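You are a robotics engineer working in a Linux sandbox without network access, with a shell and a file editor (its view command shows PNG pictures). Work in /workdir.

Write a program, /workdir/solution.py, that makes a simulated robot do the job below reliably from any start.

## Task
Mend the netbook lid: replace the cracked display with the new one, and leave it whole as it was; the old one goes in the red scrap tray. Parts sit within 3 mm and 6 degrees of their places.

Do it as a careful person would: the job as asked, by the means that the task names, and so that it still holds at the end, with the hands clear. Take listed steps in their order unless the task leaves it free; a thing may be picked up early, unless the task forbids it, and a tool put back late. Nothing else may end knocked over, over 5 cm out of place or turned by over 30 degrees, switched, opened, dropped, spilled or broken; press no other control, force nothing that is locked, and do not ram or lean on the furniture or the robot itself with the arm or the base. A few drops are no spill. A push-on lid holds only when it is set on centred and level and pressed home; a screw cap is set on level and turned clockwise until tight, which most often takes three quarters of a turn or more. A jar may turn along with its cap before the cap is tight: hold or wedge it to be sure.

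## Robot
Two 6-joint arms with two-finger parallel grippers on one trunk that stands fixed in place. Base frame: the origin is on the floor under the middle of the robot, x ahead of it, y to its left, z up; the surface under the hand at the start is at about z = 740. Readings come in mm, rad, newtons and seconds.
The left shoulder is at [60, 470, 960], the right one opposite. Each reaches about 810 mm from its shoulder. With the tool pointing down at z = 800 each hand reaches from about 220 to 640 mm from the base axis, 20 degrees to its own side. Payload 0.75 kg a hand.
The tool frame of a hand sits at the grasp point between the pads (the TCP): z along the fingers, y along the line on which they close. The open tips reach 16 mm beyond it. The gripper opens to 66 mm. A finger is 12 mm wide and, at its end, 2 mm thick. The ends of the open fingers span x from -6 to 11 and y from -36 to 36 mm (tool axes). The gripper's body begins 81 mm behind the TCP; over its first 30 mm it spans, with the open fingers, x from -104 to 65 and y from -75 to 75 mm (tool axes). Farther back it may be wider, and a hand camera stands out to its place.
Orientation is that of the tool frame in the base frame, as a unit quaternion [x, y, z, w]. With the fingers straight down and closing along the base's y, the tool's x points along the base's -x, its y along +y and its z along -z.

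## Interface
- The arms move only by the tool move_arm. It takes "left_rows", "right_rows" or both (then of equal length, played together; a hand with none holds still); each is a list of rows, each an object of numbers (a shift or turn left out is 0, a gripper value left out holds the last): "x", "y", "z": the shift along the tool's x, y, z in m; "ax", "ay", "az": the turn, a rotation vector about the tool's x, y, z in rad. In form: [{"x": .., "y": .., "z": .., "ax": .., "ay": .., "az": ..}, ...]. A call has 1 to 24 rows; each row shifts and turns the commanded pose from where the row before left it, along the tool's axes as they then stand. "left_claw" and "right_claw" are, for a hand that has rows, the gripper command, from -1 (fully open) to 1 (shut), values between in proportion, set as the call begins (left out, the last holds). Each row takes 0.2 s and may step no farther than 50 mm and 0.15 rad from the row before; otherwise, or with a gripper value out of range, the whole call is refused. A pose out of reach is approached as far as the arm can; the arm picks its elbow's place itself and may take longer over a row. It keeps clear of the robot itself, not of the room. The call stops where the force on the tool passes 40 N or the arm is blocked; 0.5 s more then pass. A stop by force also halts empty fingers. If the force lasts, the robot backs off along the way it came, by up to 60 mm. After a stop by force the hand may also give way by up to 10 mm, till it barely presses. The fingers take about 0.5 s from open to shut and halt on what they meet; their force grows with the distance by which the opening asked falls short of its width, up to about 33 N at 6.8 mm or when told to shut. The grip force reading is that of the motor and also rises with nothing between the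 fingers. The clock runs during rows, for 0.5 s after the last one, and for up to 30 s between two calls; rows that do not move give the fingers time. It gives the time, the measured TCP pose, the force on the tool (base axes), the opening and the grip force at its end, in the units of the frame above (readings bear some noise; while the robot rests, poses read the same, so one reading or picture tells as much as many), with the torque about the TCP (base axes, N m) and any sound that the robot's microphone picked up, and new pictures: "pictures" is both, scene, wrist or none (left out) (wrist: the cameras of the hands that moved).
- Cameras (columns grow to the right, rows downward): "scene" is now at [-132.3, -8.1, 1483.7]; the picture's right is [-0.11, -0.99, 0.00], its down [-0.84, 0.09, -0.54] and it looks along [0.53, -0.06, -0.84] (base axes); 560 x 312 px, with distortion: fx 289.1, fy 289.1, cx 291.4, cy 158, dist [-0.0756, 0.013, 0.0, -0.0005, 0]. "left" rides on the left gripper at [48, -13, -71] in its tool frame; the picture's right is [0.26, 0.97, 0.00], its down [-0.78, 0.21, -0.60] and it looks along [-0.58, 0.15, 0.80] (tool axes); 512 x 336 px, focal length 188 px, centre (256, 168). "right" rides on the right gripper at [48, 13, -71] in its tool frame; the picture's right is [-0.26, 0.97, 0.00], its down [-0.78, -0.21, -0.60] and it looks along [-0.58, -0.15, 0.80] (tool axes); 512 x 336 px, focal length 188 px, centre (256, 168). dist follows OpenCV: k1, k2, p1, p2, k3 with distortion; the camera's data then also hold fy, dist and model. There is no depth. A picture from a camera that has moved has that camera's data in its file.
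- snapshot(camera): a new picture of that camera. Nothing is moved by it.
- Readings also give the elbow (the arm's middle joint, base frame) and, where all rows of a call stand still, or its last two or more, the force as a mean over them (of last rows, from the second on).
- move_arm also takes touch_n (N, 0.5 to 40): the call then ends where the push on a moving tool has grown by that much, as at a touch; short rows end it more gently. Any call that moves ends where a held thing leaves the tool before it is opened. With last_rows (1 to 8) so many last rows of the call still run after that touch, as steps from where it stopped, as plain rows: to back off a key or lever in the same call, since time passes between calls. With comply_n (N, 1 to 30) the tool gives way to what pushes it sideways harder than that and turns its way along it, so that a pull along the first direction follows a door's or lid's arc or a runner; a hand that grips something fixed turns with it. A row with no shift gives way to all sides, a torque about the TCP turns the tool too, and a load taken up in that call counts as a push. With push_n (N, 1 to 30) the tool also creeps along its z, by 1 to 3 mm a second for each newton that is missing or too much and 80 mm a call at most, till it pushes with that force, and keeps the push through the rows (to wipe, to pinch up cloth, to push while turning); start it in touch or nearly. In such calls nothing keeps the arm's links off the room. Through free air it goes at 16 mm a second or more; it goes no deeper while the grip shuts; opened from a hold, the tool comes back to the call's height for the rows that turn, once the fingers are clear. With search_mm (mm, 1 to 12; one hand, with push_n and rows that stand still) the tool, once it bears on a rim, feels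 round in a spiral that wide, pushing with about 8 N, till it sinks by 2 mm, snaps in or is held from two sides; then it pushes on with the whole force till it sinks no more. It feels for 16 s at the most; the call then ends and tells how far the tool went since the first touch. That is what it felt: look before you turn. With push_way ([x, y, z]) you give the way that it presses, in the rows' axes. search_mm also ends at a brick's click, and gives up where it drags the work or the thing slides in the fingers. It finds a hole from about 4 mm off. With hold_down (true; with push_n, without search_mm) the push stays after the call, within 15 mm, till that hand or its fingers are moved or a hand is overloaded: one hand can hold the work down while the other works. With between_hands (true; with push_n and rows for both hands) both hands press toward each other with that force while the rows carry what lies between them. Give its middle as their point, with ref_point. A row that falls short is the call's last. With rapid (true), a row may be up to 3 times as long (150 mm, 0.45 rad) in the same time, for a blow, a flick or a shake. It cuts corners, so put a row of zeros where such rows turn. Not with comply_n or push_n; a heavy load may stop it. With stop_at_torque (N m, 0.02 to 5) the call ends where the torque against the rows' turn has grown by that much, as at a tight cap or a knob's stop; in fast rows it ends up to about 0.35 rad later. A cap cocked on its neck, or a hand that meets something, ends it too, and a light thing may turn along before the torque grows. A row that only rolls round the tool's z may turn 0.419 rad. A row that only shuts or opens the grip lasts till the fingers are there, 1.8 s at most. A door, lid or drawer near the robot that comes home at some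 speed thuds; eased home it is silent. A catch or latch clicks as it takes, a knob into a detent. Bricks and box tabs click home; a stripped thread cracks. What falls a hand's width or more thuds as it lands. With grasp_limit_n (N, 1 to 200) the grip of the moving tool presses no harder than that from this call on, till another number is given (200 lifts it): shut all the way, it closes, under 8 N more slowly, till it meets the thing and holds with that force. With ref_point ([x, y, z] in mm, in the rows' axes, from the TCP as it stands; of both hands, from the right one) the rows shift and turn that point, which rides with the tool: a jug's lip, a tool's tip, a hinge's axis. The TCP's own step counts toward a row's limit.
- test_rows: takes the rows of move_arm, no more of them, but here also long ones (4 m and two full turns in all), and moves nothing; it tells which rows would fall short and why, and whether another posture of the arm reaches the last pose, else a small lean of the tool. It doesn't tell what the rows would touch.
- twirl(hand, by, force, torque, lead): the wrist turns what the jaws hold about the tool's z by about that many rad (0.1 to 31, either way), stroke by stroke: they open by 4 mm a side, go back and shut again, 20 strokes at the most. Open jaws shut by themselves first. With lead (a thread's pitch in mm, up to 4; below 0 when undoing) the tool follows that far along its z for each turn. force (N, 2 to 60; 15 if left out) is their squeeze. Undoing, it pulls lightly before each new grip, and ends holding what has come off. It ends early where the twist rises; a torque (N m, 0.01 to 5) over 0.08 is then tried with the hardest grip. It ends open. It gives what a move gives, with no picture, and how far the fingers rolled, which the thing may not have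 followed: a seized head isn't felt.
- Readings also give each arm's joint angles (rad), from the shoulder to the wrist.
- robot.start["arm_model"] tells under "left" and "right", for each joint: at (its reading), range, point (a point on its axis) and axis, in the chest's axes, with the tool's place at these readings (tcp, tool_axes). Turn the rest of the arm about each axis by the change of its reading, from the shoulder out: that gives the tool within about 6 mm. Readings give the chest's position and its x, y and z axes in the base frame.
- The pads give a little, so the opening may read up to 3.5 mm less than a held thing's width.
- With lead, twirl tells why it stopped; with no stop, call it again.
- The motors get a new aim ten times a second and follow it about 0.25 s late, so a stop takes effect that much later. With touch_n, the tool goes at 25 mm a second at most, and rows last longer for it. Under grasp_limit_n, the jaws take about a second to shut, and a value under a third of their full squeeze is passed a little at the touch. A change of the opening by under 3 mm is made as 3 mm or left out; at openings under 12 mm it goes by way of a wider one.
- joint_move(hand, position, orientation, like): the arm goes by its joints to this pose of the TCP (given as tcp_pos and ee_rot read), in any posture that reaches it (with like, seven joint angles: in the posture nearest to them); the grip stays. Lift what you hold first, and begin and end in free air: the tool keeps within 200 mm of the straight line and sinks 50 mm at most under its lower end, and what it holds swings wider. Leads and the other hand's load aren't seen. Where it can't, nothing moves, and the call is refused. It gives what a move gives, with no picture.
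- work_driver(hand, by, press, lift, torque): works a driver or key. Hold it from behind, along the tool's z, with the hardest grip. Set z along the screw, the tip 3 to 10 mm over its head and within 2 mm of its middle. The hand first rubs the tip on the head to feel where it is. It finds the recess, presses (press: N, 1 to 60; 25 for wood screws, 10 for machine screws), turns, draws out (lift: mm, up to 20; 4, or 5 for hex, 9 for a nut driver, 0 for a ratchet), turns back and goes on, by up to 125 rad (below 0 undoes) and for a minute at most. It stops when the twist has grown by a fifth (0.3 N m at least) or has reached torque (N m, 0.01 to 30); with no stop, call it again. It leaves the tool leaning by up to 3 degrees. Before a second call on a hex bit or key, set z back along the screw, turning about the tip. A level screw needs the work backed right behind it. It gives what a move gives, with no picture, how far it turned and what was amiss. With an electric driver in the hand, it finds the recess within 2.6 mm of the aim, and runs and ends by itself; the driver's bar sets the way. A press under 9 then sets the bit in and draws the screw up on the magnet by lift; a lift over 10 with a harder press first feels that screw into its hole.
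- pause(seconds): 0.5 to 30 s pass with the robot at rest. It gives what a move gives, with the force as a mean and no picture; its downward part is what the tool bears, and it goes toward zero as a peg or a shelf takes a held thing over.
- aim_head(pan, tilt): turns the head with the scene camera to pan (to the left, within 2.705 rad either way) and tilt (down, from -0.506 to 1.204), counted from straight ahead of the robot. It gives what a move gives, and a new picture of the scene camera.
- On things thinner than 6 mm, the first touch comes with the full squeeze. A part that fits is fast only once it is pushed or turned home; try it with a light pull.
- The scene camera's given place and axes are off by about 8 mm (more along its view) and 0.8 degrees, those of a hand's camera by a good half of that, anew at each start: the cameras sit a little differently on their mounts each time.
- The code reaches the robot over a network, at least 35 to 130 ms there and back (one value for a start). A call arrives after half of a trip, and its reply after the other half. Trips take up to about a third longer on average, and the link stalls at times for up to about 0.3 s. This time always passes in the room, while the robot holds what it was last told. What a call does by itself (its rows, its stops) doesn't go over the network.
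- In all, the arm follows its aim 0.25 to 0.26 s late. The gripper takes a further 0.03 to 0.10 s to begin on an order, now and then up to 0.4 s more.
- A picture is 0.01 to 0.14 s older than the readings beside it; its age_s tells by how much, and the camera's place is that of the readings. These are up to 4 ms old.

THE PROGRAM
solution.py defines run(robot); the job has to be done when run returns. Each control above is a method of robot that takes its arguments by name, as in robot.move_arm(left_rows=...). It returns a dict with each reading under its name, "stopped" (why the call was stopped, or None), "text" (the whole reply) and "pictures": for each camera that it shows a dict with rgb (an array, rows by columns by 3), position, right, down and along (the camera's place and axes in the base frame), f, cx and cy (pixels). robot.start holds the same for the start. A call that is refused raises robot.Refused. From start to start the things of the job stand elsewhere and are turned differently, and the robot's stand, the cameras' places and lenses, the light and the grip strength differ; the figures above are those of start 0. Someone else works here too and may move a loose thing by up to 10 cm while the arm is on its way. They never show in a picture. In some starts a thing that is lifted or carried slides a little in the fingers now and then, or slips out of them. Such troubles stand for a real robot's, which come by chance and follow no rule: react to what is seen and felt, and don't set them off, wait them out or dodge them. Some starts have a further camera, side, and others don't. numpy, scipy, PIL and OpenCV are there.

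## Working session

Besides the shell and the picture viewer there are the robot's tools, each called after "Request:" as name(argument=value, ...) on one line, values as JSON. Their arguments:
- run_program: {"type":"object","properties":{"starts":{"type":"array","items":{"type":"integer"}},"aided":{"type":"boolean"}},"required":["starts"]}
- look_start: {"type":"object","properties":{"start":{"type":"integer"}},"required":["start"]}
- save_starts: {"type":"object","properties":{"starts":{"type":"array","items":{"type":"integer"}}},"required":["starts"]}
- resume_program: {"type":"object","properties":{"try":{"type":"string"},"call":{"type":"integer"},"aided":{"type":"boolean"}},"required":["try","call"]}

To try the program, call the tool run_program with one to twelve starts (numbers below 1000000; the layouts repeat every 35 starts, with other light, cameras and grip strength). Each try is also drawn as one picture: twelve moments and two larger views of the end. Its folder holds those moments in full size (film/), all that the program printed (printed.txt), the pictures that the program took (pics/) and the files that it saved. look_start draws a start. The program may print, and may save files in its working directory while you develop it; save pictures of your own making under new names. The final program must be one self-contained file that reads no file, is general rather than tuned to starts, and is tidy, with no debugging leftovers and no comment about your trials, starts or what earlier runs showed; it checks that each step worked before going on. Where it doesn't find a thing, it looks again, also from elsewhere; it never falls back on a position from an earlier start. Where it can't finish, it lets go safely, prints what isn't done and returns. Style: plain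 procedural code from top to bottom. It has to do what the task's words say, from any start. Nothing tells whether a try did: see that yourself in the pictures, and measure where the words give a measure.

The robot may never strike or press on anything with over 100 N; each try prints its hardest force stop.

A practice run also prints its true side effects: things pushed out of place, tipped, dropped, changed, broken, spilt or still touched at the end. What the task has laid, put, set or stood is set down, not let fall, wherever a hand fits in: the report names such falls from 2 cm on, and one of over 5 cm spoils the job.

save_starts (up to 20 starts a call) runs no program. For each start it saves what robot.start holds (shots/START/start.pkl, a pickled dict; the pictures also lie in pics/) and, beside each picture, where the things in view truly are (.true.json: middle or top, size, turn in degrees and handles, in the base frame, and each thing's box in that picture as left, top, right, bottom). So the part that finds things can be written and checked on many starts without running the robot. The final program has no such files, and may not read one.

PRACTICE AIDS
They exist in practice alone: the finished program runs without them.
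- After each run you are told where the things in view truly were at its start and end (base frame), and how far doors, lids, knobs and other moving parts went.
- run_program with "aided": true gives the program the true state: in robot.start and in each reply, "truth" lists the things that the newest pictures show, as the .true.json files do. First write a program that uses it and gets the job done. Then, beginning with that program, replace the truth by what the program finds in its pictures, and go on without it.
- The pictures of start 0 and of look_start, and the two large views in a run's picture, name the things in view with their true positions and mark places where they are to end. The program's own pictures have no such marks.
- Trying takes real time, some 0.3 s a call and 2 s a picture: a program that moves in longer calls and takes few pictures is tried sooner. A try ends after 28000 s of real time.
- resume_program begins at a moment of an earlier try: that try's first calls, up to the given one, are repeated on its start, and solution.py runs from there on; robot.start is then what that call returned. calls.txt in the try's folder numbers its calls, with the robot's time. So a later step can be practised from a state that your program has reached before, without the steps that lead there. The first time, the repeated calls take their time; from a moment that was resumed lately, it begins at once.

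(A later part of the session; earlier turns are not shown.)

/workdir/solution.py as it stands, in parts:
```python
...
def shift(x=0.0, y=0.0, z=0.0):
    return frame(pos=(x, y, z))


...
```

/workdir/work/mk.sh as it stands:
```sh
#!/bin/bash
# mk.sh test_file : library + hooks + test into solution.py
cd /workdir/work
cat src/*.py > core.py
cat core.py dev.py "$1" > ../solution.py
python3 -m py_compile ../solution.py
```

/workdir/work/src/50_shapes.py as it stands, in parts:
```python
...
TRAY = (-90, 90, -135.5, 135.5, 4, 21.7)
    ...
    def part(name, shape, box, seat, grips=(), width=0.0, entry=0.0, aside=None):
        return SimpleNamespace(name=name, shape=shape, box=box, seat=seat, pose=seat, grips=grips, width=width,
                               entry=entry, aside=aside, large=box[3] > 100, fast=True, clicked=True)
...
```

```bash
cd /workdir/work; cat src/30_motion.py src/40_vision.py
```

```text
# ---------------------------------------------------------------- motion

def row_between(before, after):
    local = inverse(before) @ after
    values = np.r_[local[:3, 3] / 1000, Rotation.from_matrix(local[:3, :3]).as_rotvec()]
    return dict(zip(("x", "y", "z", "ax", "ay", "az"), map(float, values)))


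def send(arm, aims, gap=None, rest=1):
    """Command a list of joint angles, one a row. What is heard is noted on the part being worked on."""
    aims = [arm.joints + arm.lag] + aims
    poses = [chain(arm, joints - SAG)[0] for joints in aims]
    rows = [row_between(a, b) for a, b in zip(poses, poses[1:])] + [{"x": 0.0}] * rest
    claw = {} if gap is None else {arm.side + "_claw": 1 - 2 * gap / FULL_GAP}
    for first in range(0, len(rows), 24):
        reply = arm.robot.move_arm(**{arm.side + "_rows": rows[first:first + 24]}, **claw)
        for sound in re.findall("snap|click|pop", reply.get("heard") or ""):
            if arm.work is not None:
                arm.work.clicked = sound != "pop"
        if reply["stopped"]:
            break
    take_reading(arm, reply)
    arm.lag = np.zeros(6) if reply["stopped"] else aims[-1] - arm.joints
    return not reply["stopped"]


def way_through(arm, poses, stride, joints):
    """Joint angles along straight lines through poses, at most stride mm apart; None if out of reach."""
    way = [joints]
    for before, pose in zip(poses, poses[1:]):
        step = offset(pose, before)
        count = int(max(np.linalg.norm(step[:3]) / stride, np.linalg.norm(step[3:]) / min(0.11, stride / 150))) + 1
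        for i in range(1, count + 1):
            way.append(joints_for(arm, nudged(before, step * i / count), guess=way[-1]))
            if way[-1] is None:
                return None
    return way


def move(arm, *poses, stride=35.0, gap=None, free=True, push=0.0):
    """Move the tool through poses, leading each joint by its friction; False if the move was stopped.

    A move that is not free may end in touch; it then presses down with push newtons.
    """
    way = way_through(arm, [tool_pose(arm), *poses], stride, arm.joints)
    if way is None:
        raise Again("the %s arm cannot reach %s" % (arm.side, tip_of(poses[-1]).round()))
    load = -push * chain(arm, way[-1])[1][2] / STIFFNESS
    lead, aims = np.clip(arm.lag, -FRICTION, FRICTION) / 2, []
    for before, joints in zip(way, way[1:]):
        sense = np.clip(((joints - before) * min(len(way) - 1, 5) + load) / SMALL, -1, 1)
        lead = sense * FRICTION + (1 - np.abs(sense)) * lead
        aims += ([] if aims else [before + lead]) + [joints + lead]
    aims += [aims[-1] + load * share for share in (0.3, 0.6, 0.8, 1.0) if push]
    done = send(arm, aims, gap, rest=2 if push else 1)
    if done and free:
        slid = (np.abs(sense) == 1) & ((arm.joints - way[0]) * sense > SMALL)
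        arm.lag += LEARNING * (np.where(slid, lead, np.clip(arm.lag, -FRICTION, FRICTION)) - arm.lag)
    return done


def relax(arm):
    """Stop pressing, without moving away."""
    send(arm, [arm.joints + np.clip(arm.lag, -FRICTION, FRICTION) / 2])


def set_gap(arm, gap):
    send(arm, [], gap, rest=4)


def misfit(pose, goal, points):
    """The largest level and upright distance by which points of pose lie from those of goal."""
    error = carry(pose, points) - carry(goal, points)
    return np.linalg.norm(error[:, :2], axis=1).max(), np.abs(error[:, 2]).max()


def settle(arm, pose, within=0.8, points=(TIP,), stride=10.0, tries=14):
    """Move to pose and correct till these points of the tool's frame are that near, height counting half."""
    for attempt in range(tries):
        move(arm, pose, stride=stride)
        level, upright = misfit(tool_pose(arm), pose, points)
        if max(level, upright / 2) < within * (1 + attempt / tries):
            return


def raised(pose, height):
    """A tool pose lifted till the fingertips are at least that high."""
    return shift(z=max(0, height - tip_of(pose)[2])) @ pose


def travel(arm, pose, gap=None):
    """Take the empty hand to pose by way of free air."""
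    here, there = raised(tool_pose(arm), CLEAR_HEIGHT), raised(pose, CLEAR_HEIGHT)
    if tip_of(tool_pose(arm))[2] < CLEAR_HEIGHT - 10:
        move(arm, here, stride=12)
    last = joints_for(arm, there)
    if last is None:
        raise Again("the %s arm cannot reach %s" % (arm.side, tip_of(pose).round()))
    base = shift(*-arm.state[6:9])
    between = [raised(base @ chain(arm, arm.joints + (last - arm.joints) * share + arm.state[:6])[0], CLEAR_HEIGHT)
               for share in (0.25, 0.5, 0.75) if np.abs(last - arm.joints).max() > 0.5]
    move(arm, *between, there, gap=gap)
    if there[2, 3] > pose[2, 3]:
        move(arm, pose, stride=15)


def park(arm):
    travel(arm, hand_at(np.array([330, arm.sign * 420, 200]) - np.r_[arm.state[6:8], 0]))


# ---------------------------------------------------------------- pictures and edge fitting

# Corners of two convex pieces that cover a finger; y counts outward from its pad.
FINGER_HULLS = (
    np.array([(-1.8, 0, 16), (7.9, 0, 16), (7.9, 2.1, 16), (-1.8, 2.1, 16),
              (-23, 6, -44), (-23, 28, -44), (14.6, 3, -16), (14.6, 16, -16)]),
    np.array([(14, 4, -16), (14, 16, -16), (20, 5, -26), (20, 20, -26), (22, 5, -36), (22, 23, -36),
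              (15, 6, -75), (15, 27, -75), (-30, 8, -75), (-30, 32, -75), (-23, 6, -44)]))
# What changes across an edge, going outward: weights of the grey, blue and red channel.
ANY, TO_LIGHT, TO_DARK = (0, 0, 0), (1, 0, 0), (-1, 0, 0)
TO_BLUE, FROM_BLUE, FROM_RED = (0, 1, 0), (0, -1, 0), (0, 0, -1)


def project(view, camera, points):
    local = (np.asarray(points, float) - camera[:3, 3]) @ camera[:3, :3]
    return local[..., :2] / np.maximum(local[..., 2:], 1e-3) * view.focal + view.centre, local[..., 2]


def blocked(view, pixels):
    """Whether pixels lie outside the picture or behind the fingers."""
    height, width = view.mask.shape
    cols = np.clip(np.round(pixels[..., 0]), 0, width - 1).astype(int)
    rows = np.clip(np.round(pixels[..., 1]), 0, height - 1).astype(int)
    return view.mask[rows, cols]


def values_at(image, pixels):
    return map_coordinates(image, [pixels[..., 1], pixels[..., 0]], order=1, mode="nearest")


def cover_hull(view, mask, camera, points):
    pixels = np.clip(project(view, camera, points)[0], -5000, 5000)
    cv2.fillConvexPoly(mask, cv2.convexHull(pixels.round().astype(np.int32)), 1)


def finger_mask(view, mount, gap, grow):
    mask = np.zeros(view.rgb.shape[:2], np.uint8)
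    for sign in (1, -1):
        for hull in FINGER_HULLS:
            cover_hull(view, mask, mount, (hull + [0, gap / 2, 0]) * [1, sign, 1])
    mask[[0, -1]] = mask[:, [0, -1]] = 1
    return cv2.dilate(mask, np.ones((2 * grow + 1,) * 2, np.uint8)) > 0


def make_view(arm, picture):
    """A hand camera's picture as grey, blue and red channels, with the fingers masked out."""
    smooth = cv2.GaussianBlur(np.asarray(picture["rgb"], np.float32), (0, 0), 0.7)
    red, green, blue = smooth.transpose(2, 0, 1)
    total = red + green + blue + 40
    view = SimpleNamespace(
        rgb=smooth, focal=picture["f"], centre=np.array([picture["cx"], picture["cy"]]) - 0.5, gap=arm.gap,
        channels=(np.sqrt(smooth.mean(2) + 5) * 20, (blue - red) / total * 500, (red - green) / total * 250))
    view.mask = finger_mask(view, arm.mount, arm.gap, 3)
    view.camera = tool_pose(arm) @ arm.mount
    return view


def snapshot(arm):
    return make_view(arm, arm.robot.snapshot(camera=arm.side)["pictures"][arm.side])


def hidden(eye, points, solids):
    """Whether each point is hidden from eye by one of solids, a list of (pose, boxes)."""
    out = np.zeros(len(points), bool)
    for pose, boxes in solids:
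        boxes, back = np.array(boxes, float), inverse(pose)
        start = carry(back, points)[:, None]
        way = carry(back, eye) - start + 1e-9
        low, high = (boxes[:, 0::2] + 0.2 - start) / way, (boxes[:, 1::2] - 0.2 - start) / way
        enter, leave = np.minimum(low, high).max(2), np.maximum(low, high).min(2)
        out |= ((enter < leave) & (leave > 0) & (enter < 1)).any(1)
    return out


def edge_samples(view, camera, edges, solids):
    """Visible points along edges, about 5 pixels apart, with the picture's normal at each."""
    table = np.array(edges, float)
    along = np.linspace(0, 1, 80)
    lines = table[:, None, 0] + (table[:, 1] - table[:, 0])[:, None] * along[:, None]
    pixels, depth = project(view, camera, lines)
    inside = (depth > 15) & (np.abs(pixels - view.centre) < view.centre + 20).all(2)
    length = np.linalg.norm(np.diff(pixels, axis=1), axis=2) * (inside[:, 1:] & inside[:, :-1])
    length = np.c_[np.zeros(len(table)), length.cumsum(1)]
    which, share = [], []
    for index in np.flatnonzero(length[:, -1] > 5):
        span = length[index, -1] - 3
        count = max(1, int(span / 5))
        share += list(np.interp(1.5 + (np.arange(count) + 0.5) * span / count, length[index], along))
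        which += [index] * count
    which = np.array(which, int)
    points = table[which, 0] + (table[which, 1] - table[which, 0]) * np.array(share)[:, None]
    pixels = project(view, camera, points)[0]
    seen = ~blocked(view, pixels) & ~hidden(camera[:3, 3], points, solids)
    which, points, pixels = which[seen], points[seen], pixels[seen]
    tangent = project(view, camera, points + (table[which, 1] - table[which, 0]) * 1e-3)[0] - pixels
    normal = tangent[:, ::-1] * [-1, 1] / np.linalg.norm(tangent, axis=1)[:, None]
    outward = project(view, camera, points + table[which, 3] * 0.1)[0] - pixels
    normal *= np.where((outward * normal).sum(1) < 0, -1, 1)[:, None]
    return SimpleNamespace(which=which, points=points, pixels=pixels, normal=normal, kind=table[which, 2])


def edge_strength(view, samples, reach):
    """Offsets along the samples' normals, and how well the picture's slope there fits each sample's kind."""
    steps = np.arange(-reach - 1.5, reach + 1.6, 0.5)
    line = samples.pixels[:, None] + samples.normal[:, None] * steps[:, None]
    tangent = samples.normal[:, None, ::-1] * [-1, 1]
    slopes = []
    for channel in view.channels:
        profile = sum(values_at(channel, line + tangent * side) for side in (-2, 0, 2)) / 3
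        slopes.append((profile[:, 4:] - profile[:, :-4]) / 2)
    slopes = np.stack(slopes, 2)
    strength = np.where(samples.kind.any(1)[:, None], (slopes * samples.kind[:, None]).sum(2),
                        np.sqrt(slopes ** 2 @ [1, 0.3, 0.3]))
    return steps[2:-2], strength * ~blocked(view, line[:, 2:-2])


def match_edges(view, camera, edges, solids, reach):
    """Edge samples, each with the place where the picture shows it (found) and a weight."""
    samples = edge_samples(view, camera, edges, solids)
    steps, strength = edge_strength(view, samples, reach)
    left, middle, right = strength[:, :-2], strength[:, 1:-1], strength[:, 2:]
    peaks = middle * ((middle >= right) & (middle > left) & (middle > 2.5) & (left != 0) & (right != 0))
    best = (np.sqrt(np.abs(peaks)) * np.exp(-(steps[1:-1] / reach) ** 2)).argmax(1)
    pick = np.arange(len(best)), best
    fine = (left[pick] - right[pick]) / (2 * (left[pick] - 2 * middle[pick] + right[pick]) - 1e-9)
    samples.found = samples.pixels + samples.normal * (steps[1:-1][best] + 0.5 * np.clip(fine, -1, 1))[:, None]
    samples.weight = np.clip(peaks[pick] / 8, 0, 1)
    return samples


def edge_errors(view, camera, points, samples, reach):
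    """Errors in pixels of points against their samples, their slopes by the points, and robust weights."""
    local = (points - camera[:3, 3]) @ camera[:3, :3]
    depth = np.maximum(local[:, 2:], 1)
    error = ((local[:, :2] / depth * view.focal + view.centre - samples.found) * samples.normal).sum(1)
    slope = np.c_[samples.normal, -(samples.normal * local[:, :2]).sum(1) / depth[:, 0]] * view.focal / depth
    scale = max(0.7, reach / 3)
    return error, slope @ camera[:3, :3].T, samples.weight / (1 + (error / scale) ** 2) ** 2 / (2 * scale) ** 2


def agreement(error, samples):
    return (np.abs(error) < 1.2) & (samples.weight > 0)


def fit_pose(views, shape, guess, deviation, reaches, solids=(), pivot=None):
    """Fit the pose of a shape to views.

    shape(eye) gives its edges and boxes; deviation tells how far it may have shifted and turned
    from guess, in the frame pivot. Gives the pose, the share of its visible edges that the
    pictures confirm, and their number.
    """
    pivot = guess if pivot is None else pivot
    axes = np.kron(np.eye(2), pivot[:3, :3])
    information = axes @ np.diag(1 / deviation ** 2) @ axes.T
    moved, relative = pivot, inverse(pivot) @ guess
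    for reach in reaches:
        matches, back = [], inverse(moved @ relative)
        for view in views:
            camera = back @ view.camera
            edges, boxes = shape(camera[:3, 3])
            around = [(np.eye(4), boxes)] + [(back @ place, more) for place, more in solids]
            matches.append(match_edges(view, camera, edges, around, reach))
        for _ in range(4):
            total, gradient, good = information, information @ offset(moved, pivot), []
            for view, samples in zip(views, matches):
                points = carry(moved @ relative, samples.points)
                error, slope, weight = edge_errors(view, view.camera, points, samples, reach)
                jacobian = np.c_[slope, np.cross(points - moved[:3, 3], slope)]
                total = total + jacobian.T @ (jacobian * weight[:, None])
                gradient = gradient + jacobian.T @ (weight * error)
                good += list(agreement(error, samples))
            moved = nudged(moved, -np.linalg.solve(total, gradient))
    return moved @ relative, sum(good) / max(12, len(good)), sum(good)


def ring(box, kind, level=5, trim=0.0):
    """The four edges of a box's top (level 5) or bottom (level 4)."""
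    x0, x1, y0, y1 = box[:4]
    z = box[level]
    return [((x0, y0 + trim, z), (x0, y1 - trim, z), kind, (-1, 0, 0)),
            ((x1, y0 + trim, z), (x1, y1 - trim, z), kind, (1, 0, 0)),
            ((x0 + trim, y0, z), (x1 - trim, y0, z), kind, (0, -1, 0)),
            ((x0 + trim, y1, z), (x1 - trim, y1, z), kind, (0, 1, 0))]


def facing(box, eye):
    return eye[0] < box[0], eye[0] > box[1], eye[1] < box[2], eye[1] > box[3]


def outline(box, eye, kind, trim=0.0):
    """The level edges of a box that border on its background, seen from eye."""
    pairs = zip(ring(box, kind, 5, trim), ring(box, kind, 4, trim), facing(box, eye))
    return [bottom if near else top for top, bottom, near in pairs]


def feet(box, eye, kind=ANY):
    """The bottom edges of the sides of a box that eye sees."""
    return [edge for edge, near in zip(ring(box, kind, 4), facing(box, eye)) if near]


def uprights(box, eye, kind=ANY):
    """The upright edges of a box that border on its background."""
    near = facing(box, eye)
    return [((box[i], box[j], box[4]), (box[i], box[j], box[5]), kind, (2 * i - 1, 2 * j - 5, 0))
            for i in (0, 1) for j in (2, 3) if near[i] != near[j]]
```

```bash
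cd /workdir/work; cat src/50_shapes.py src/60_calib.py
```

```text
# ---------------------------------------------------------------- the kit's shapes

# Boxes are (x0, x1, y0, y1, z0, z1).
BOARD = (-205, 135, -440, 440, -5, 0)
PLATE = (-113, 113, -148, 148, 4.1, 6.1)
SHELL = (-92.9, 92.9, -132.8, 132.8, 6.1, 14.3)
FOIL = (-55.4, 72.4, -105.3, 105.3, 9.2, 9.25)
CLAMPS = [(x - 7.4, x + 7.4, y, y + 11.2, 6.1, 10.4) for x in (-62, 62) for y in (-144, 132.8)]
POSTS = [(-106.3, -97.2, y - 12.1, y + 12.1, 6.1, 21.9) for y in (-92, 92)]
BEZEL = (-93, 93, -132.8, 132.8, 14.3, 24.5)
WINDOW = (-53.4, 74.3, -112, 112, 14.3, 24.5)
PANEL = (-64.4, 79.1, -117.5, 117.5, 9.3, 14.6)
GLASS = (-58.5, 75.2, -114.6, 114.6, 9.3, 14.6)
EARS = [(-38.2, 52, -123.8, -117.6, 9.3, 22), (-38.2, 52, 117.6, 123.8, 9.3, 22)]
TAB = (-71.5, -64.4, -32, 32, 9.8, 11)
TRAY = (-90, 90, -135.5, 135.5, 4, 21.7)
COVER = (-7.5, 7.5, -15, 15, -17, 0)
COVER_LIP = (-7.5, 16.3, -15, 15, -2, 0)
PLUG = (-8.55, 8.55, -12, 12, -10.5, 0)
PLUG_LABEL = (-6.1, 6.2, -8.7, 8.7, -1, 0)
TABLE_HEIGHT = -5.0
STOCK = np.array([-80.0, -325.0, -1.0])                      # where the search for the new display begins


def frame_boxes(outer, inner):
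    x0, x1, y0, y1, z0, z1 = outer
    return [(x0, inner[0], y0, y1, z0, z1), (inner[1], x1, y0, y1, z0, z1),
            (x0, x1, y0, inner[2], z0, z1), (x0, x1, inner[3], y1, z0, z1)]


def corners(box):
    return np.array([(x, y, box[4]) for x in box[:2] for y in box[2:4]])


def tray_shape(eye):
    return outline(TRAY, eye, FROM_RED, 12), frame_boxes((-88, 88, -133, 133, 4, 21.7), (-87, 87, -132, 132))


def bezel_shape(eye):
    return ring(BEZEL, ANY) + ring(WINDOW, ANY) + uprights(BEZEL, eye), frame_boxes(BEZEL, WINDOW)


def display_shape(eye):
    edges = ring(PANEL, ANY) + ring(GLASS, TO_LIGHT) + ring(EARS[0], ANY) + ring(EARS[1], ANY)
    return edges + [ring(TAB, ANY)[i] for i in (0, 2, 3)], [PANEL, TAB] + EARS


def cover_shape(eye):
    return ring(COVER_LIP, ANY) + uprights(COVER, eye) + feet(COVER, eye), [COVER, COVER_LIP]


def plug_shape(eye):
    return ring(PLUG, ANY) + ring(PLUG_LABEL, TO_BLUE) + uprights(PLUG, eye) + feet(PLUG, eye), [PLUG]


def placed(pose, shape, eye):
    """A shape's edges in the frame in which it has this pose, and its solid."""
    edges, boxes = shape(carry(inverse(pose), eye))
    edges = [(carry(pose, a), carry(pose, b), kind, pose[:3, :3] @ out) for a, b, kind, out in edges]
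    return edges, (pose, boxes)


def solids_of(kit, but=None):
    """All that can hide an edge: the lid and the parts whose place is known."""
    lid = [PLATE] + frame_boxes(SHELL, (-90.5, 90.5, -130.5, 130.5)) + POSTS
    return [(np.eye(4), lid)] + [(part.pose, part.shape(np.zeros(3))[1]) for part in kit.values()
                                 if part.pose is not None and part is not but]


def fixed_scene(kit, eye, rough):
    """Edges that stand fast in the lid's frame, and all that can hide them."""
    near, _, right, left = ring(BOARD, FROM_BLUE)
    edges = outline(PLATE, eye, TO_BLUE) + [near, right, left]
    edges += [((BOARD[1], 250 * s, 0), (BOARD[1], 440 * s, 0), FROM_BLUE, (1, 0, 0)) for s in (1, -1)]
    if not rough:
        edges += feet(SHELL, eye, TO_LIGHT) + ring(FOIL, TO_DARK)
        edges += [edge for box in CLAMPS for edge in outline(box, eye, FROM_RED)]
        edges += [edge for box in POSTS for edge in ring(box, ANY)]
    for part in kit.values():
        if part.fast and (part.name == "tray" or not rough):
            edges += placed(part.pose, part.shape, eye)[0]
    return edges, solids_of(kit)


def new_kit():
    """The parts, each at its seat in the lid but for the new display.

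    grips are the fingertips' places on a part, with a cost; width is what the fingers then
    close on; entry is the height over the seat at which its guides begin.
    """
    def part(name, shape, box, seat, grips=(), width=0.0, entry=0.0, aside=None):
        return SimpleNamespace(name=name, shape=shape, box=box, seat=seat, pose=seat, grips=grips, width=width,
                               entry=entry, aside=aside, large=box[3] > 100, fast=True, clicked=True)
    cover = [((-1.7, 0, -10.5), 0)]
    bars = [((x, y, 17.3), abs(x + 3) / 2) for x in (-3, -22, -40) for y in (122.4, -122.4)]
    ears = [((x, y, GLASS[5]), abs(x - 7)) for x in (7, -8, 22) for y in (120.7, -120.7)]
    parts = [
        part("tray", tray_shape, TRAY, shift(-107, 300)),
        part("left cover", cover_shape, COVER, shift(-101.8, 92, 27.2), cover, 30, 14.5, shift(-162, 80, 17)),
        part("right cover", cover_shape, COVER, shift(-101.8, -92, 27.2), cover, 30, 14.5, shift(-162, -80, 17)),
        part("bezel", bezel_shape, BEZEL, np.eye(4), bars, 20.8, 5.0, shift(-70, 586, TABLE_HEIGHT - BEZEL[4])),
        part("plug", plug_shape, PLUG, shift(-74.9, 0, 22.1), [((-1, 0, -6), 0)], 24, 5.0, shift(-158, 0, 10.5)),
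        part("old display", display_shape, PANEL, np.eye(4), ears, 6.2, 5.5, shift(-111, 300, TRAY[4] - PANEL[4])),
        part("new display", display_shape, PANEL, np.eye(4), ears, 6.2, 5.5)]
    kit = {part.name: part for part in parts}
    kit["new display"].pose = None
    kit["new display"].fast = False
    return kit


# ---------------------------------------------------------------- finding the hands and the lid

def given_mount(start, side):
    picture = start["pictures"][side]
    tool = Rotation.from_quat(start[side + "_ee_rot"]).as_matrix()
    axes = np.array([picture["right"], picture["down"], picture["along"]]).T
    camera = frame(Rotation.from_matrix(axes).as_matrix(), picture["position"])
    return inverse(frame(tool, start[side + "_tcp_pos"])) @ camera


def finger_edges(gap):
    """The three straight lines of each finger's outline, in the tool frame."""
    edges = []
    for sign in (1, -1):
        for a, b, out in (((-2.5, 0.2, 14), (-17.9, 4.4, -29), (-1, -1, 0)),
                          ((-0.8, 0, 16), (6.9, 0, 16), (0, -1, 1)),
                          ((8.3, 2.9, 14), (14.2, 14.9, -14), (1, 1, 0))):
            ends = (np.array([a, b]) + [0, gap / 2, 0]) * [1, sign, 1]
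            edges.append((ends[0], ends[1], TO_LIGHT, np.array(out) * [1, sign, 1]))
    return edges


def fit_mount(views, given):
    """Where the camera sits on the hand, from the fingers' outlines; and the share of them confirmed."""
    for view in views:
        view.mask = np.zeros_like(view.mask)
    grid = np.stack(np.meshgrid(*[np.arange(-14, 14.1, 1.75)] * 3), -1).reshape(-1, 1, 3)
    score = 0
    for view in views:
        samples = edge_samples(view, given, finger_edges(view.gap), [])
        pixels = project(view, given, samples.points[::2] - grid)[0]
        across = samples.normal[::2] * 3
        contrast = values_at(view.channels[0], pixels + across) - values_at(view.channels[0], pixels - across)
        score = score + np.clip(contrast, -10, 40).mean(1)
    step = np.r_[grid[score.argmax(), 0], 0, 0, 0]
    for reach in (6, 4, 3, 2, 2):
        matches = [match_edges(view, nudged(given, step), finger_edges(view.gap), [], reach) for view in views]

        def errors(step):
            parts = [edge_errors(view, nudged(given, step), samples.points, samples, reach)[0] * samples.weight
                     for view, samples in zip(views, matches)]
            return np.r_[np.concatenate(parts), step / spread(5, 0.35)]
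        fit = least_squares(errors, step, loss="soft_l1", f_scale=0.5, x_scale=spread(1, 0.3))
        step = fit.x
    weights = np.concatenate([samples.weight for samples in matches])
    return nudged(given, step), np.mean((np.abs(fit.fun[:-6]) < 1) & (weights > 0.3))


def search_board(arm, view):
    """The lid's rough place and turn in the base frame from the blue board and the red tray, with a score."""
    x, y = (grid.ravel() for grid in np.meshgrid(np.arange(-240, 180, 16.0), np.arange(-500, 500, 16.0)))

    def within(box, x, y):
        return (x > box[0]) & (x < box[1]) & (y > box[2]) & (y < box[3])
    tray = within(TRAY, x - TRAY_PLACE[0, 3], y - TRAY_PLACE[1, 3])
    blue = within(BOARD, x, y) & ~within(PLATE, x, y) & ~tray
    known = ~((y < -190) & (y > -460) & (x < 70) & (x > -205))
    points = np.c_[x, y, np.where(blue, 0, 10)][known]
    camera = chain(arm, arm.joints)[0] @ arm.mount
    images = [cv2.GaussianBlur(channel, (0, 0), 3) for channel in view.channels[1:]]
    seen = ~view.mask
    low, high = np.percentile(images[0][seen], [45, 97])
    images = [np.clip((images[0] - low) / (high - low + 1e-6), 0, 1) - 0.5, np.clip(images[1] / 60, 0, 1) - 0.5]
    labels = [np.where(blue, 1.0, -0.5)[known], np.where(tray, 1.0, -0.3)[known]]

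    def best_of(xs, ys, yaws):
        results = []
        places = np.array([(px, py, BOARD_HEIGHT) for px in xs for py in ys])
        for yaw in yaws:
            pixels, depth = project(view, camera, carry(turn("z", yaw), points) + places[:, None])
            weight = (depth > 50) & ~blocked(view, pixels)
            cols, rows = (pixels * weight[..., None]).round().astype(int).transpose(2, 0, 1)
            total = sum((image[rows, cols] * label * weight).sum(1) for image, label in zip(images, labels))
            score = total / (weight.sum(1) + 300)
            results.append((score.max(), *places[score.argmax(), :2], yaw))
        return max(results)
    _, x0, y0, yaw = best_of(np.arange(330, 680, 25), np.arange(-300, 301, 25), range(-24, 25, 6))
    near = np.arange(-24, 25, 6)
    score, x0, y0, yaw = best_of(x0 + near, y0 + near, yaw + np.arange(-6, 7, 2))
    return shift(x0, y0, BOARD_HEIGHT) @ turn("z", yaw), score


def assume_lid(arm, place):
    """Start the arm's state from a place of the lid in the base frame; its turn goes into the waist's offset."""
    spin = turn("z", -yaw_of(place))[:3, :3]
    arm.state[0] = arm.sign * np.radians(yaw_of(place))
    arm.state[6:9] = spin @ (place[:3, 3] - arm.pivots[1]) + arm.pivots[1]


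def fit_state(arm, kit, view, state, reaches):
    """Refine a guess of the arm's state by the fixed edges in view.

    Gives the share of edges confirmed, the state and its covariance.
    """
    information = np.linalg.inv(arm.doubt)
    for reach in reaches:
        camera = tool_model(arm, state)[0] @ arm.mount
        samples = match_edges(view, camera, *fixed_scene(kit, camera[:3, 3], reach > 5), reach)
        for _ in range(4):
            tool, by_state = tool_model(arm, state)
            error, slope, weight = edge_errors(view, tool @ arm.mount, samples.points, samples, reach)
            jacobian = -np.c_[slope, np.cross(samples.points - tool[:3, 3], slope)] @ by_state
            total = information + jacobian.T @ (jacobian * weight[:, None])
            state = state - np.linalg.solve(total, information @ (state - arm.state) + jacobian.T @ (weight * error))
    good = agreement(error, samples)
    return good.sum() / max(len(good), 40), state, np.linalg.inv(total)


def correct(arm, kit, view, enough=0.7, least=0.5, restarts=0):
    """Correct the arm's state by a view, searching wider till enough edges agree; gives their share."""
    guesses = np.random.default_rng(0).multivariate_normal(arm.state, arm.doubt / 8, restarts)
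    trials = [(arm.state, (4, 2.5, 2)), (arm.state, (9, 6, 4, 2.5, 2))]
    trials += [(guess, (16, 11, 7, 4, 2.5, 2)) for guess in [arm.state, *guesses][:restarts]]
    best = (0, None, None)
    for guess, reaches in trials:
        best = max(best, fit_state(arm, kit, view, guess, reaches), key=lambda fit: fit[0])
        if best[0] >= enough:
            break
    if best[0] >= least:
        arm.state, arm.doubt = best[1:]
        follow(arm)
    view.camera = tool_pose(arm) @ arm.mount
    view.share = best[0]
    return view.share


def look(arm, kit):
    """A new picture, with the hand's place corrected by it."""
    view = snapshot(arm)
    correct(arm, kit, view)
    return view


def find_lid(arm, kit):
    """Look down from high up till the board is found; gives that view and the joint angles it was taken at."""
    prior = arm.state.copy()
    for x, y, lean in ((330, 230, 8), (300, 330, 14), (360, 160, 0), (260, 200, 20)):
        arm.state = prior.copy()
        move(arm, hand_at((x, arm.sign * y, 270), -arm.sign * 20, lean, -arm.sign * 20), gap=0)
        view = snapshot(arm)
        assume_lid(arm, search_board(arm, view)[0])
        if correct(arm, kit, view, 0.85, 0.6, restarts=8) >= 0.6:
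            return view, arm.joints
    raise Unfinished("the lid was not found")


def find_mount(arm, given):
    """Calibrate the hand camera against the fingers, with the bare table behind them."""
    for x, y, yaw in ((-150, 510, 50), (-60, 500, 30), (-170, 540, 80)):
        move(arm, hand_at((x, arm.sign * y, 130), arm.sign * yaw), gap=FULL_GAP)
        move(arm, hand_at((x, arm.sign * y, 85), arm.sign * yaw, -15, arm.sign * yaw))
        views = [snapshot(arm)]
        set_gap(arm, FULL_GAP / 2)
        views.append(snapshot(arm))
        mount, share = fit_mount(views, given)
        if share > 0.75:
            arm.mount = mount
            return
    raise Unfinished("the %s fingers were not seen clearly" % arm.side)


def survey(arm, kit):
    """Learn the arm's joint offsets from views of the lid, coming lower and turning the wrist."""
    s = arm.sign
    for point, yaw, lean in (((-130, 170, 200), -35, 5), ((-60, 190, 150), -75, 10), ((-140, 110, 120), -10, 5),
                             ((-20, 170, 90), -100, 15), ((-120, 130, 70), -45, 0), ((-30, 130, 65), 0, 0)):
        point = np.array(point) * [1, s, 1]
        pose = hand_at(point, s * yaw, lean, bearing(arm, point))
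        if joints_for(arm, pose, 15) is None:
            pose = reaching(arm, point, s * yaw)
        move(arm, pose, gap=FULL_GAP)
        correct(arm, kit, snapshot(arm), 0.85, 0.6, restarts=4)


def take_bearings(arm, kit):
    given = given_mount(arm.robot.start, arm.side)
    arm.mount = given
    doubt = arm.doubt.copy()
    view, joints = find_lid(arm, kit)
    find_mount(arm, given)
    joints, arm.joints, arm.doubt = arm.joints, joints, doubt
    correct(arm, kit, view, 0.85, 0.6, restarts=4)
    arm.joints = joints
    survey(arm, kit)
    park(arm)
```

```bash
cd /workdir/work; cat src/70_find.py src/80_handle.py; cat t9.py dev.py
```

```text
# ---------------------------------------------------------------- finding loose parts

CONFIRMED = 0.62                                             # share of a part's edges that a picture has to show


def refit(kit, part, views, guess, deviation, pivot=None):
    """Fit a part's pose near guess, searching wider while too few of its edges agree."""
    best = (guess, 0, 0)
    for reaches in ((3, 2, 1.5), (7, 4.5, 3, 2, 1.5), (14, 9, 6, 4, 2.5, 1.5)):
        fit = fit_pose(views, part.shape, guess, deviation, reaches, solids_of(kit, part), pivot)
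        best = fit if fit[1] > best[1] + 0.02 else best
        if best[1] > 0.85:
            break
    return best


def likely_places(view, part, around, radius, yaws, count=5):
    """Level poses near the point around in which the outline of a part's top suits a picture best."""
    cell = 2.0 if part.large else 0.8
    top = [edge for edge in part.shape(np.array([0, 0, 1e4]))[0] if edge[0][2] == edge[1][2] == part.box[5]]
    half = int(np.abs([edge[1][:2] for edge in top]).max() / cell) + 2
    kernels = np.zeros((2, 2 * half + 1, 2 * half + 1), np.float32)
    for a, b, _, out in top:
        i0, j0, i1, j1 = np.round(np.r_[a[:2], b[:2]] / cell).astype(int) + half
        kernels[int(out[0] == 0), i0:i1 + 1, j0:j1 + 1] = 1
    steps = np.arange(-int(radius / cell) - half, int(radius / cell) + half + 1) * cell
    grid = np.stack(np.meshgrid(steps, steps, [part.box[5]], indexing="ij"), -1)[:, :, 0]
    peaks = []
    for yaw in yaws:
        place = shift(*around) @ turn("z", yaw)
        pixels = project(view, view.camera, carry(place, grid))[0].astype(np.float32)
        unseen = cv2.dilate(blocked(view, pixels).astype(np.uint8), np.ones((5, 5), np.uint8)) > 0
        flat = np.stack([cv2.remap(channel, pixels, None, cv2.INTER_LINEAR) for channel in view.channels], -1)
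        slopes = [np.sqrt((cv2.Sobel(flat, -1, axis, 1 - axis) / 8) ** 2 @ np.float32([1, 0.3, 0.3])) for axis in (0, 1)]
        score = 0
        for axis in (0, 1):
            edge = np.clip((slopes[axis] - slopes[1 - axis]) / 5, 0, 1) * ~unseen
            edge = cv2.GaussianBlur(cv2.dilate(edge, np.ones((3, 1) if axis == 0 else (1, 3))), (0, 0), 1.0)
            score = score + cv2.filter2D(np.where(unseen, 0.25, edge).astype(np.float32), -1, kernels[axis])
        tops = (score == cv2.dilate(score, np.ones((9, 9)))) & (np.hypot(grid[..., 0], grid[..., 1]) < radius)
        best = np.argsort(score[tops])[-count:]
        peaks += [(value, place @ shift(x, y)) for value, (x, y, _) in zip(score[tops][best], grid[tops][best])]
    places = []
    for _, pose in sorted(peaks, key=lambda peak: -peak[0]):
        if all(misfit(pose, other, corners(part.box))[0] > 7 * cell for other in places):
            places.append(pose)
            if len(places) == count:
                break
    return places


def colour_at(view, pose, points):
    """The median colour at those points of a part that a picture shows, or None."""
    pixels, depth = project(view, view.camera, carry(pose, points))
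    pixels = pixels[(depth > 15) & ~blocked(view, pixels)].round().astype(int)
    return np.median(view.rgb[pixels[:, 1], pixels[:, 0]], 0) if len(pixels) > len(points) / 4 else None


def greenness(view, pose):
    """How green the place of a display's contact tab looks, or None."""
    colour = colour_at(view, pose, [(-68.5, y, TAB[5]) for y in range(-28, 29, 2) if abs(y) > 11])
    return None if colour is None else (colour[1] - (colour[0] + colour[2]) / 2) / (colour.mean() + 10)


def search_part(kit, part, view, around, radius):
    """The pose of a resting part that suits a picture best, and the share of its edges confirmed."""
    deviation = spread((10, 10, 6), (4, 4, 5)) if part.large else spread((5, 5, 0.5), (0.5, 0.5, 12))
    fits = [] if part.pose is None else [refit(kit, part, [view], part.pose, deviation)]
    if not fits or fits[0][1] < 0.8:
        if part.shape is display_shape:
            places = likely_places(view, part, around, radius, range(0, 180, 3))
            places += [pose @ shift(14.7) @ turn("z", 180) for pose in places]
        else:
            yaws = yaw_of(part.pose) + (np.arange(-45, 46, 3) if part.large else np.arange(-72, 73, 8))
            places = likely_places(view, part, around, radius, yaws)
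        fits += [refit(kit, part, [view], pose, deviation) for pose in places]
    fits = [fit for fit in fits if fit[2] > (60 if part.large else 12)] or [(None, 0, 0)]
    note('search', part.name, [(round(f[1], 2), f[2]) for f in fits])  # dev
    return max(fits, key=lambda fit: fit[1])[:2]


def look_over(arms, kit, point, yaw=0.0):
    """A picture from over a point, taken by the nearer arm."""
    arm = min(arms, key=lambda arm: np.linalg.norm(point[:2] + arm.state[6:8] - arm.pivots[1][:2]))
    pose = reaching(arm, point - turn("z", arm.sign * yaw)[:3, 0] * point[2] / 8, arm.sign * yaw)
    if pose is None:
        return None
    bring(arms, arm)
    travel(arm, pose, gap=FULL_GAP)
    return look(arm, kit)


def find(arms, kit, part):
    """Look for a loose part, first where it was and then from other places."""
    around = STOCK if part.pose is None else part.pose[:3, 3]
    height = 230 if part.large else 90
    for dx, dy, dz, yaw in ((0, 0, 0, 0), (0, 0, 60, -60), (-30, 70, 40, 0), (-30, -70, 40, 30), (60, 0, 60, -30)):
        view = look_over(arms, kit, np.r_[around[:2], height] + (dx, dy, dz), yaw)
        if view is not None:
            pose, share = search_part(kit, part, view, around, 170 if part.large else 130)
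            if share > CONFIRMED:
                part.pose = pose
                note('found', part.name, pose[:3, 3], 'yaw %.1f tilt %.1f' % (yaw_of(pose), tilt_of(pose)), greenness(view, pose), greenness(view, pose @ shift(14.7) @ turn("z", 180)), tr(part.name.split()[-1] if 'cover' in part.name else part.name.split()[0]))  # dev
                return
    raise Unfinished("the %s was not found" % part.name)


# ---------------------------------------------------------------- taking, carrying and fitting

CARRY_HEIGHT = 36.0                                          # of a carried part's underside


def bring(arms, arm):
    """Make room for an arm to work."""
    for other in arms:
        if other is not arm and other.part is None and not other.parked:
            park(other)
            other.parked = True
    arm.parked = False


def level_at(part, pose, yaw):
    return shift(*pose[:2, 3], CARRY_HEIGHT - part.box[4]) @ turn("z", yaw)


def carrying(part, goal, spin):
    """A part's poses on its way: up, round by spin degrees, and across."""
    yaws = yaw_of(goal) - np.linspace(spin, 0, int(abs(spin) / 30) + 2)
    return [level_at(part, part.pose, yaw) for yaw in yaws] + [level_at(part, goal, yaws[-1])]


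def plan_grip(arms, part, goal):
    """The arm, the hand's pose on the part and the turn in degrees that suit best to take it to goal."""
    options = []
    for arm in arms:
        distance = np.linalg.norm(goal[:2, 3] + arm.state[6:8] - arm.pivots[1][:2])
        for point, cost in part.grips:
            for flip in (0, 180):
                for lean in range(-24 if part.large else 0, 31 if flip else 43, 6):
                    tip = np.add(point, (0, 0, 4.85 * abs(np.sin(np.radians(lean)))))
                    options.append((cost + abs(lean) + flip / 20 + distance / 50, arm, hand_at(tip, flip, lean)))
    short = (yaw_of(goal) - yaw_of(part.pose) + 180) % 360 - 180
    for _, arm, hand in sorted(options, key=lambda option: option[0]):
        joints = joints_for(arm, part.pose @ hand, 18, slack=0.2)
        if joints is not None and joints_for(arm, goal @ hand, 18, slack=0.2) is not None:
            for spin in (short, short - np.copysign(360, short)):
                poses = [pose @ hand for pose in [part.pose] + carrying(part, goal, spin) + [goal]]
                if way_through(arm, poses, 50, joints) is not None:
                    return arm, hand, spin
    raise Unfinished("no hand can take the %s to its place" % part.name)


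def opening(part):
    return part.width + (10 if part.width < 10 else 13)


def holding(arm):
    return abs(arm.gap - arm.part.width + 0.5) < 2.5


def check_resting(arm, kit, part, deviation):
    """Measure a part again from where the hand is."""
    pose, share, _ = refit(kit, part, [look(arm, kit)], part.pose, deviation)
    note('rest', part.name, round(share, 2), _, dg(offset(pose, part.pose)))  # dev
    if share < CONFIRMED - 0.1:
        part.fast = False
        raise Again("the %s is not where it was" % part.name)
    if not part.fast:
        part.pose = pose


def take(arm, kit, part, hand):
    """Close in on a part, looking at it on the way, and grip it."""
    travel(arm, shift(z=55) @ part.pose @ hand, gap=opening(part))
    check_resting(arm, kit, part, spread((5, 5, 3), 2) if part.large else spread((4, 4, 0.5), (0.5, 0.5, 8)))
    settle(arm, shift(z=16) @ part.pose @ hand, 1.5)
    check_resting(arm, kit, part, spread(2, 0.7) if part.large else spread((2, 2, 0.5), (0.5, 0.5, 4)))
    pose = part.pose @ hand
    settle(arm, shift(z=12) @ pose, 1.0)
    arm.work = part
    if part.shape is display_shape:
        for depth in (1, 2.5, 4):
            move(arm, shift(z=-depth) @ pose, stride=4, free=False)
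            if tool_pose(arm)[2, 3] < pose[2, 3] + 0.6:
                break
    else:
        settle(arm, pose, 1.0, stride=5, tries=5)
    note('at grip', dg(offset(tool_pose(arm), pose)))  # dev
    set_gap(arm, 0)
    hand = inverse(part.pose) @ tool_pose(arm)
    arm.part, arm.grip, part.fast = part, inverse(hand), False
    if not holding(arm):
        raise Again("the fingers missed the %s" % part.name)


def measure_held(arm, kit, helper=None):
    """Measure how the held part sits in the hand; a helper's camera watches its far end."""
    part = arm.part
    if not holding(arm):
        raise Again("the %s slipped from the fingers" % part.name)
    views = [look(eye, kit) for eye in (arm, helper) if eye is not None]
    deviation = spread((3, 0.7, 2), (4, 3, 1)) if part.large else spread((2, 0.5, 0.8), (0.7, 3, 0.7))
    pose, share, _ = refit(kit, part, views, part.pose, deviation, tool_pose(arm))
    note('held', part.name, round(share, 2), _, 'change', dg(offset(pose, part.pose)), 'pose', dg(offset(pose, part.seat)), tr(part.name.split()[-1] if 'cover' in part.name else part.name.split()[0].replace('old', 'crack')))  # dev
    if share < CONFIRMED - 0.15:
        raise Again("the %s is not seen in the hand" % part.name)
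    part.pose, arm.grip = pose, inverse(tool_pose(arm)) @ pose


def move_part(arm, *poses, **options):
    done = move(arm, *[pose @ inverse(arm.grip) for pose in poses], **options)
    if not holding(arm):
        raise Again("the %s slipped from the fingers" % arm.part.name)
    return done


def settle_part(arm, pose, within):
    settle(arm, pose @ inverse(arm.grip), within, carry(arm.grip, corners(arm.part.box)), stride=6)


def carry_over(arm, kit, goal, spin):
    """Lift the held part and carry it till it hangs over goal."""
    part = arm.part
    start = yaw_of(part.pose)
    move_part(arm, shift(z=CARRY_HEIGHT - carry(part.pose, corners(part.box))[:, 2].min()) @ part.pose,
              stride=4, free=False)
    measure_held(arm, kit)
    spin -= (yaw_of(part.pose) - start + 180) % 360 - 180
    move_part(arm, *carrying(part, goal, spin), stride=14)
    measure_held(arm, kit)


def let_go(arm):
    """Open the fingers and draw them back upward."""
    part = arm.part
    relax(arm)
    arm.part = None
    set_gap(arm, opening(part) - 2)
    move(arm, shift(z=30) @ tool_pose(arm), stride=6)


def set_down(arm, kit, goal):
    settle_part(arm, shift(z=22 if arm.part.large else 6) @ goal, 2.0)
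    move_part(arm, shift(z=-1) @ goal, stride=4, free=False, push=1)
    note('down', dg(offset(arm.part.pose, goal)))  # dev
    let_go(arm)


def watch(helper, kit, arm):
    """Bring the free hand's camera to the far end of a large part's seat."""
    pose = reaching(helper, np.array([-30, -arm.sign * 165, 95]), -helper.sign * 80)
    helper.parked = False
    travel(helper, pose, gap=FULL_GAP)


def lower_in(arm, kit, helper):
    """Lower the held part into its guides."""
    part = arm.part
    for attempt in range(8):
        settle_part(arm, shift(z=part.entry + (10 if part.large else 4)) @ part.seat, 1.5)
        measure_held(arm, kit, helper)
        settle_part(arm, shift(z=part.entry + (3.5 if part.large else 2)) @ part.seat, 0.9 if part.large else 0.6)
        note('hover', dg(offset(part.pose, part.seat)))  # dev
        move_part(arm, part.seat, stride=2.5, free=False, push=3)
        note('lowered', dg(offset(part.pose, part.seat)), arm.force, part.clicked)  # dev
        measure_held(arm, kit, helper)
        level, upright = misfit(part.pose, part.seat, corners(part.box))
        note('misfit', round(level, 1), round(upright, 1))  # dev
        if part.clicked and part.shape is not display_shape or level < 1.6 and upright < 2.5:
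            return
        move_part(arm, shift(z=part.entry + 6) @ part.pose, stride=4, free=False)
    raise Again("the %s does not go into its guides" % part.name)


def press_home(arm):
    part = arm.part
    for push in (10, 16, 22, 28):
        if part.clicked:
            break
        move_part(arm, shift(z=-part.pose[2, 3] + part.seat[2, 3]) @ part.pose, stride=2, free=False, push=push)
        note('pressed', push, dg(offset(part.pose, part.seat)), arm.force, part.clicked)  # dev


def take_out(arms, kit, part):
    """Take a part off the lid and set it down aside."""
    if not part.fast:
        find(arms, kit, part)
    arm, hand, spin = plan_grip(arms, part, part.aside)
    note('plan', part.name, arm.side, tip_of(hand), hand[:3, 2], hand[0, 0], spin)  # dev
    bring(arms, arm)
    take(arm, kit, part, hand)
    carry_over(arm, kit, part.aside, spin)
    set_down(arm, kit, part.aside)


def put_in(arms, kit, part):
    """Fetch a part and fit it in its seat."""
    find(arms, kit, part)
    arm, hand, spin = plan_grip(arms, part, part.seat)
    note('plan', part.name, arm.side, tip_of(hand), hand[:3, 2], hand[0, 0], spin)  # dev
    bring(arms, arm)
    take(arm, kit, part, hand)
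    part.clicked = False
    carry_over(arm, kit, part.seat, spin)
    helper = next(other for other in arms if other is not arm) if part.large else None
    if helper:
        watch(helper, kit, arm)
    lower_in(arm, kit, helper)
    if part.shape is not display_shape:
        press_home(arm)
    let_go(arm)
    check_resting(arm, kit, part, spread(2, 1))
    note('final', part.name, dg(offset(part.pose, part.seat)), part.clicked)  # dev
    part.pose, part.fast = part.seat, True


RESUME = None
STEPS = [(take_out, n) for n in ('left cover', 'right cover', 'bezel', 'plug', 'old display')] + [(put_in, n) for n in ('new display', 'plug', 'bezel', 'left cover', 'right cover')]
def run(robot):
    robot = Spy(robot)
    try:
        if RESUME: arms, kit = restore(robot, '/workdir/runs/%s/cp_%d.pkl' % RESUME); first = RESUME[1]
        else:
            arms = [new_arm(robot, s) for s in ('left', 'right')]; kit = DEV.kit = new_kit(); first = 0
            for a in arms: move(a, hand_at((300, a.sign * 400, 270)))
            for arm in arms: take_bearings(arm, kit)
        for i, (step, name) in enumerate(STEPS):
            if i >= first:
                checkpoint(str(i), arms, kit); step(arms, kit, kit[name])
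        for a in arms: park(a)
    except (Again, Unfinished) as e: print('FAILED', e)
    flush()
# ---- development hooks
import pickle, copy, os, time, types, io
np.set_printoptions(suppress=True, linewidth=170, precision=2)
DEV = SimpleNamespace(calls=0, kit=None, verbose=False, log=[], truth=None, robot=None, t=0)
class Spy:
    def __init__(s, r): s._r = r; s.start = r.start; s.Refused = r.Refused; DEV.robot = s
    def __getattr__(s, name):
        f = getattr(s._r, name)
        def g(**kw):
            out = f(**kw); DEV.calls += 1; DEV.last = out
            if name != 'snapshot':
                DEV.t = out['t']
                DEV.log.append((DEV.calls, name, kw, {k: v for k, v in out.items() if k not in ('pictures', 'text')}))
                if out['stopped'] or out.get('heard'): print('   #%d' % DEV.calls, (out['stopped'] or '')[:150], 'HEARD ' + out['heard'] if out.get('heard') else '')
            return out
        return g
class Out(pickle.Pickler):
    def persistent_id(s, o): return 'robot' if isinstance(o, Spy) else o.__name__ if isinstance(o, types.FunctionType) and o.__name__.endswith('_shape') else None
class In(pickle.Unpickler):
    def persistent_load(s, n): return DEV.robot if n == 'robot' else globals()[n]
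def dump(o, name):
    with open(name, 'wb') as f: Out(f).dump(o)
def snapshot(arm):
    r = arm.robot.snapshot(camera=arm.side); pic = r['pictures'][arm.side]; DEV.truth = r.get('truth')
    dump(dict(pic=pic, rgb=pic['rgb'], arm=arm, kit=DEV.kit, truth=r.get('truth'), call=DEV.calls), 'v%04d%s.pkl' % (DEV.calls, arm.side[0]))
    return make_view(arm, pic)
def tr(name): return [(t.get('centre'), t['yaw'], t.get('tilt')) for t in DEV.truth or [] if 'yaw' in t and name in t['name']]
def show(arm, tag=''):
    p = tool_pose(arm) @ shift(*TIP)
    print('#%d' % DEV.calls, tag, arm.side[0], 'tip', p[:3, 3], 'z', p[:3, 2], 'F', arm.force, 'gap', arm.gap, 'lag', np.degrees(arm.lag))
def dg(e): return np.r_[e[:3], np.degrees(e[3:])]
def checkpoint(name, arms, kit):
    dump(dict(arms=arms, kit=kit, calls=DEV.calls), 'cp_%s.pkl' % name.replace(' ', '_')); print('== checkpoint', name, 'call', DEV.calls, 't', DEV.t)
def restore(robot, path):
    d = In(open(path, 'rb')).load(); DEV.calls = d['calls']; DEV.kit = d['kit']
    return d['arms'], d['kit']
def flush(): pickle.dump(DEV.log, open('log.pkl', 'wb'))
def note(*a): print('#%d' % DEV.calls, *a)
_correct = correct
def correct(arm, kit, view, *a, **k):
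    p0 = tool_pose(arm); s = _correct(arm, kit, view, *a, **k); e = offset(tool_pose(arm), p0)
    if DEV.verbose or s < 0.6 or np.linalg.norm(e[:3]) > 2: print('   #%d correct' % DEV.calls, arm.side[0], round(s, 2), dg(e))
    return s
```

```bash
cd /workdir/work; python3 - <<'E'
import re
p='src/50_shapes.py'; s=open(p).read()
s=s.replace('TABLE_HEIGHT = -5.0\n','TRAY_PLACE = shift(-107, 300)\nTABLE_HEIGHT = -5.0\n').replace('part("tray", tray_shape, TRAY, shift(-107, 300))','part("tray", tray_shape, TRAY, TRAY_PLACE)')
open(p,'w').write(s)
E
./mk.sh t9.py; python3 -m pyflakes ../solution.py 2>&1 | head; cat off.py sv.py
```

```text
python3.13: No module named pyflakes
import pickle, glob, copy, sys, os
import core
from core import *
from crop import tile
np.set_printoptions(suppress=True, linewidth=170, precision=2)
class In(pickle.Unpickler):
    def persistent_load(s, n): return None if n == 'robot' else getattr(core,n)
def load(f): return In(open(f,'rb')).load()
def getv(f):
    d=load(f); arm=d['arm']; kit=d['kit']
    if kit and isinstance(kit['tray'],dict):
        old=kit; kit=new_kit(); arm.part=None
        for k,p in old.items(): kit[k].pose=p['pose']; kit[k].fast=p['fast'] and p['pose'] is not None
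    v=make_view(arm,d['pic']); v.raw=d['rgb']
    return arm, kit, v, d
def canvas(view,scale=2,gamma=0.65,raw=None):
    im=(255*(np.clip(view.rgb if raw is None else raw,0,255)[:,:,::-1]/255.)**gamma).astype(np.uint8)
    return cv2.resize(im,None,fx=scale,fy=scale,interpolation=cv2.INTER_CUBIC)
def over(im,view,edges,solids,scale=2,col=(0,255,0),cam=None):
    s=edge_samples(view,view.camera if cam is None else cam,edges,solids)
    for u in (s.pixels+.5)*scale: cv2.circle(im,(int(u[0]*8),int(u[1]*8)),9,col,-1,cv2.LINE_AA,3)
    return im
def scene(view,kit,scale=2,raw=None,gamma=.65):
    im=canvas(view,scale,gamma,raw); e,so=fixed_scene(kit,view.camera[:3,3],False); over(im,view,e,so,scale)
    for n,p in kit.items():
        if p.pose is not None and not p.fast: over(im,view,placed(p.pose,p.shape,view.camera[:3,3])[0],so,scale,(0,255,255))
    return im
def flip(im,text=None):
    im=im[::-1,::-1].copy()
    if text: cv2.putText(im,text,(4,16),0,0.5,(0,255,255),1)
    return im
def dg(e): return np.r_[e[:3],np.degrees(e[3:])]
# sv.py out scale over(0/1) files...
from off import *
out,scale,ov=sys.argv[1],float(sys.argv[2]),int(sys.argv[3])
ims=[]
for f in sys.argv[4:]:
    arm,kit,v,d=getv(f)
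    if ov: correct(arm,kit,v)
    im=scene(v,kit,scale,d['rgb']) if ov else canvas(v,scale,.65,d['rgb'])
    ims.append(flip(im,os.path.basename(f)))
cv2.imwrite(out,tile(ims,2) if len(ims)>1 else ims[0])
```

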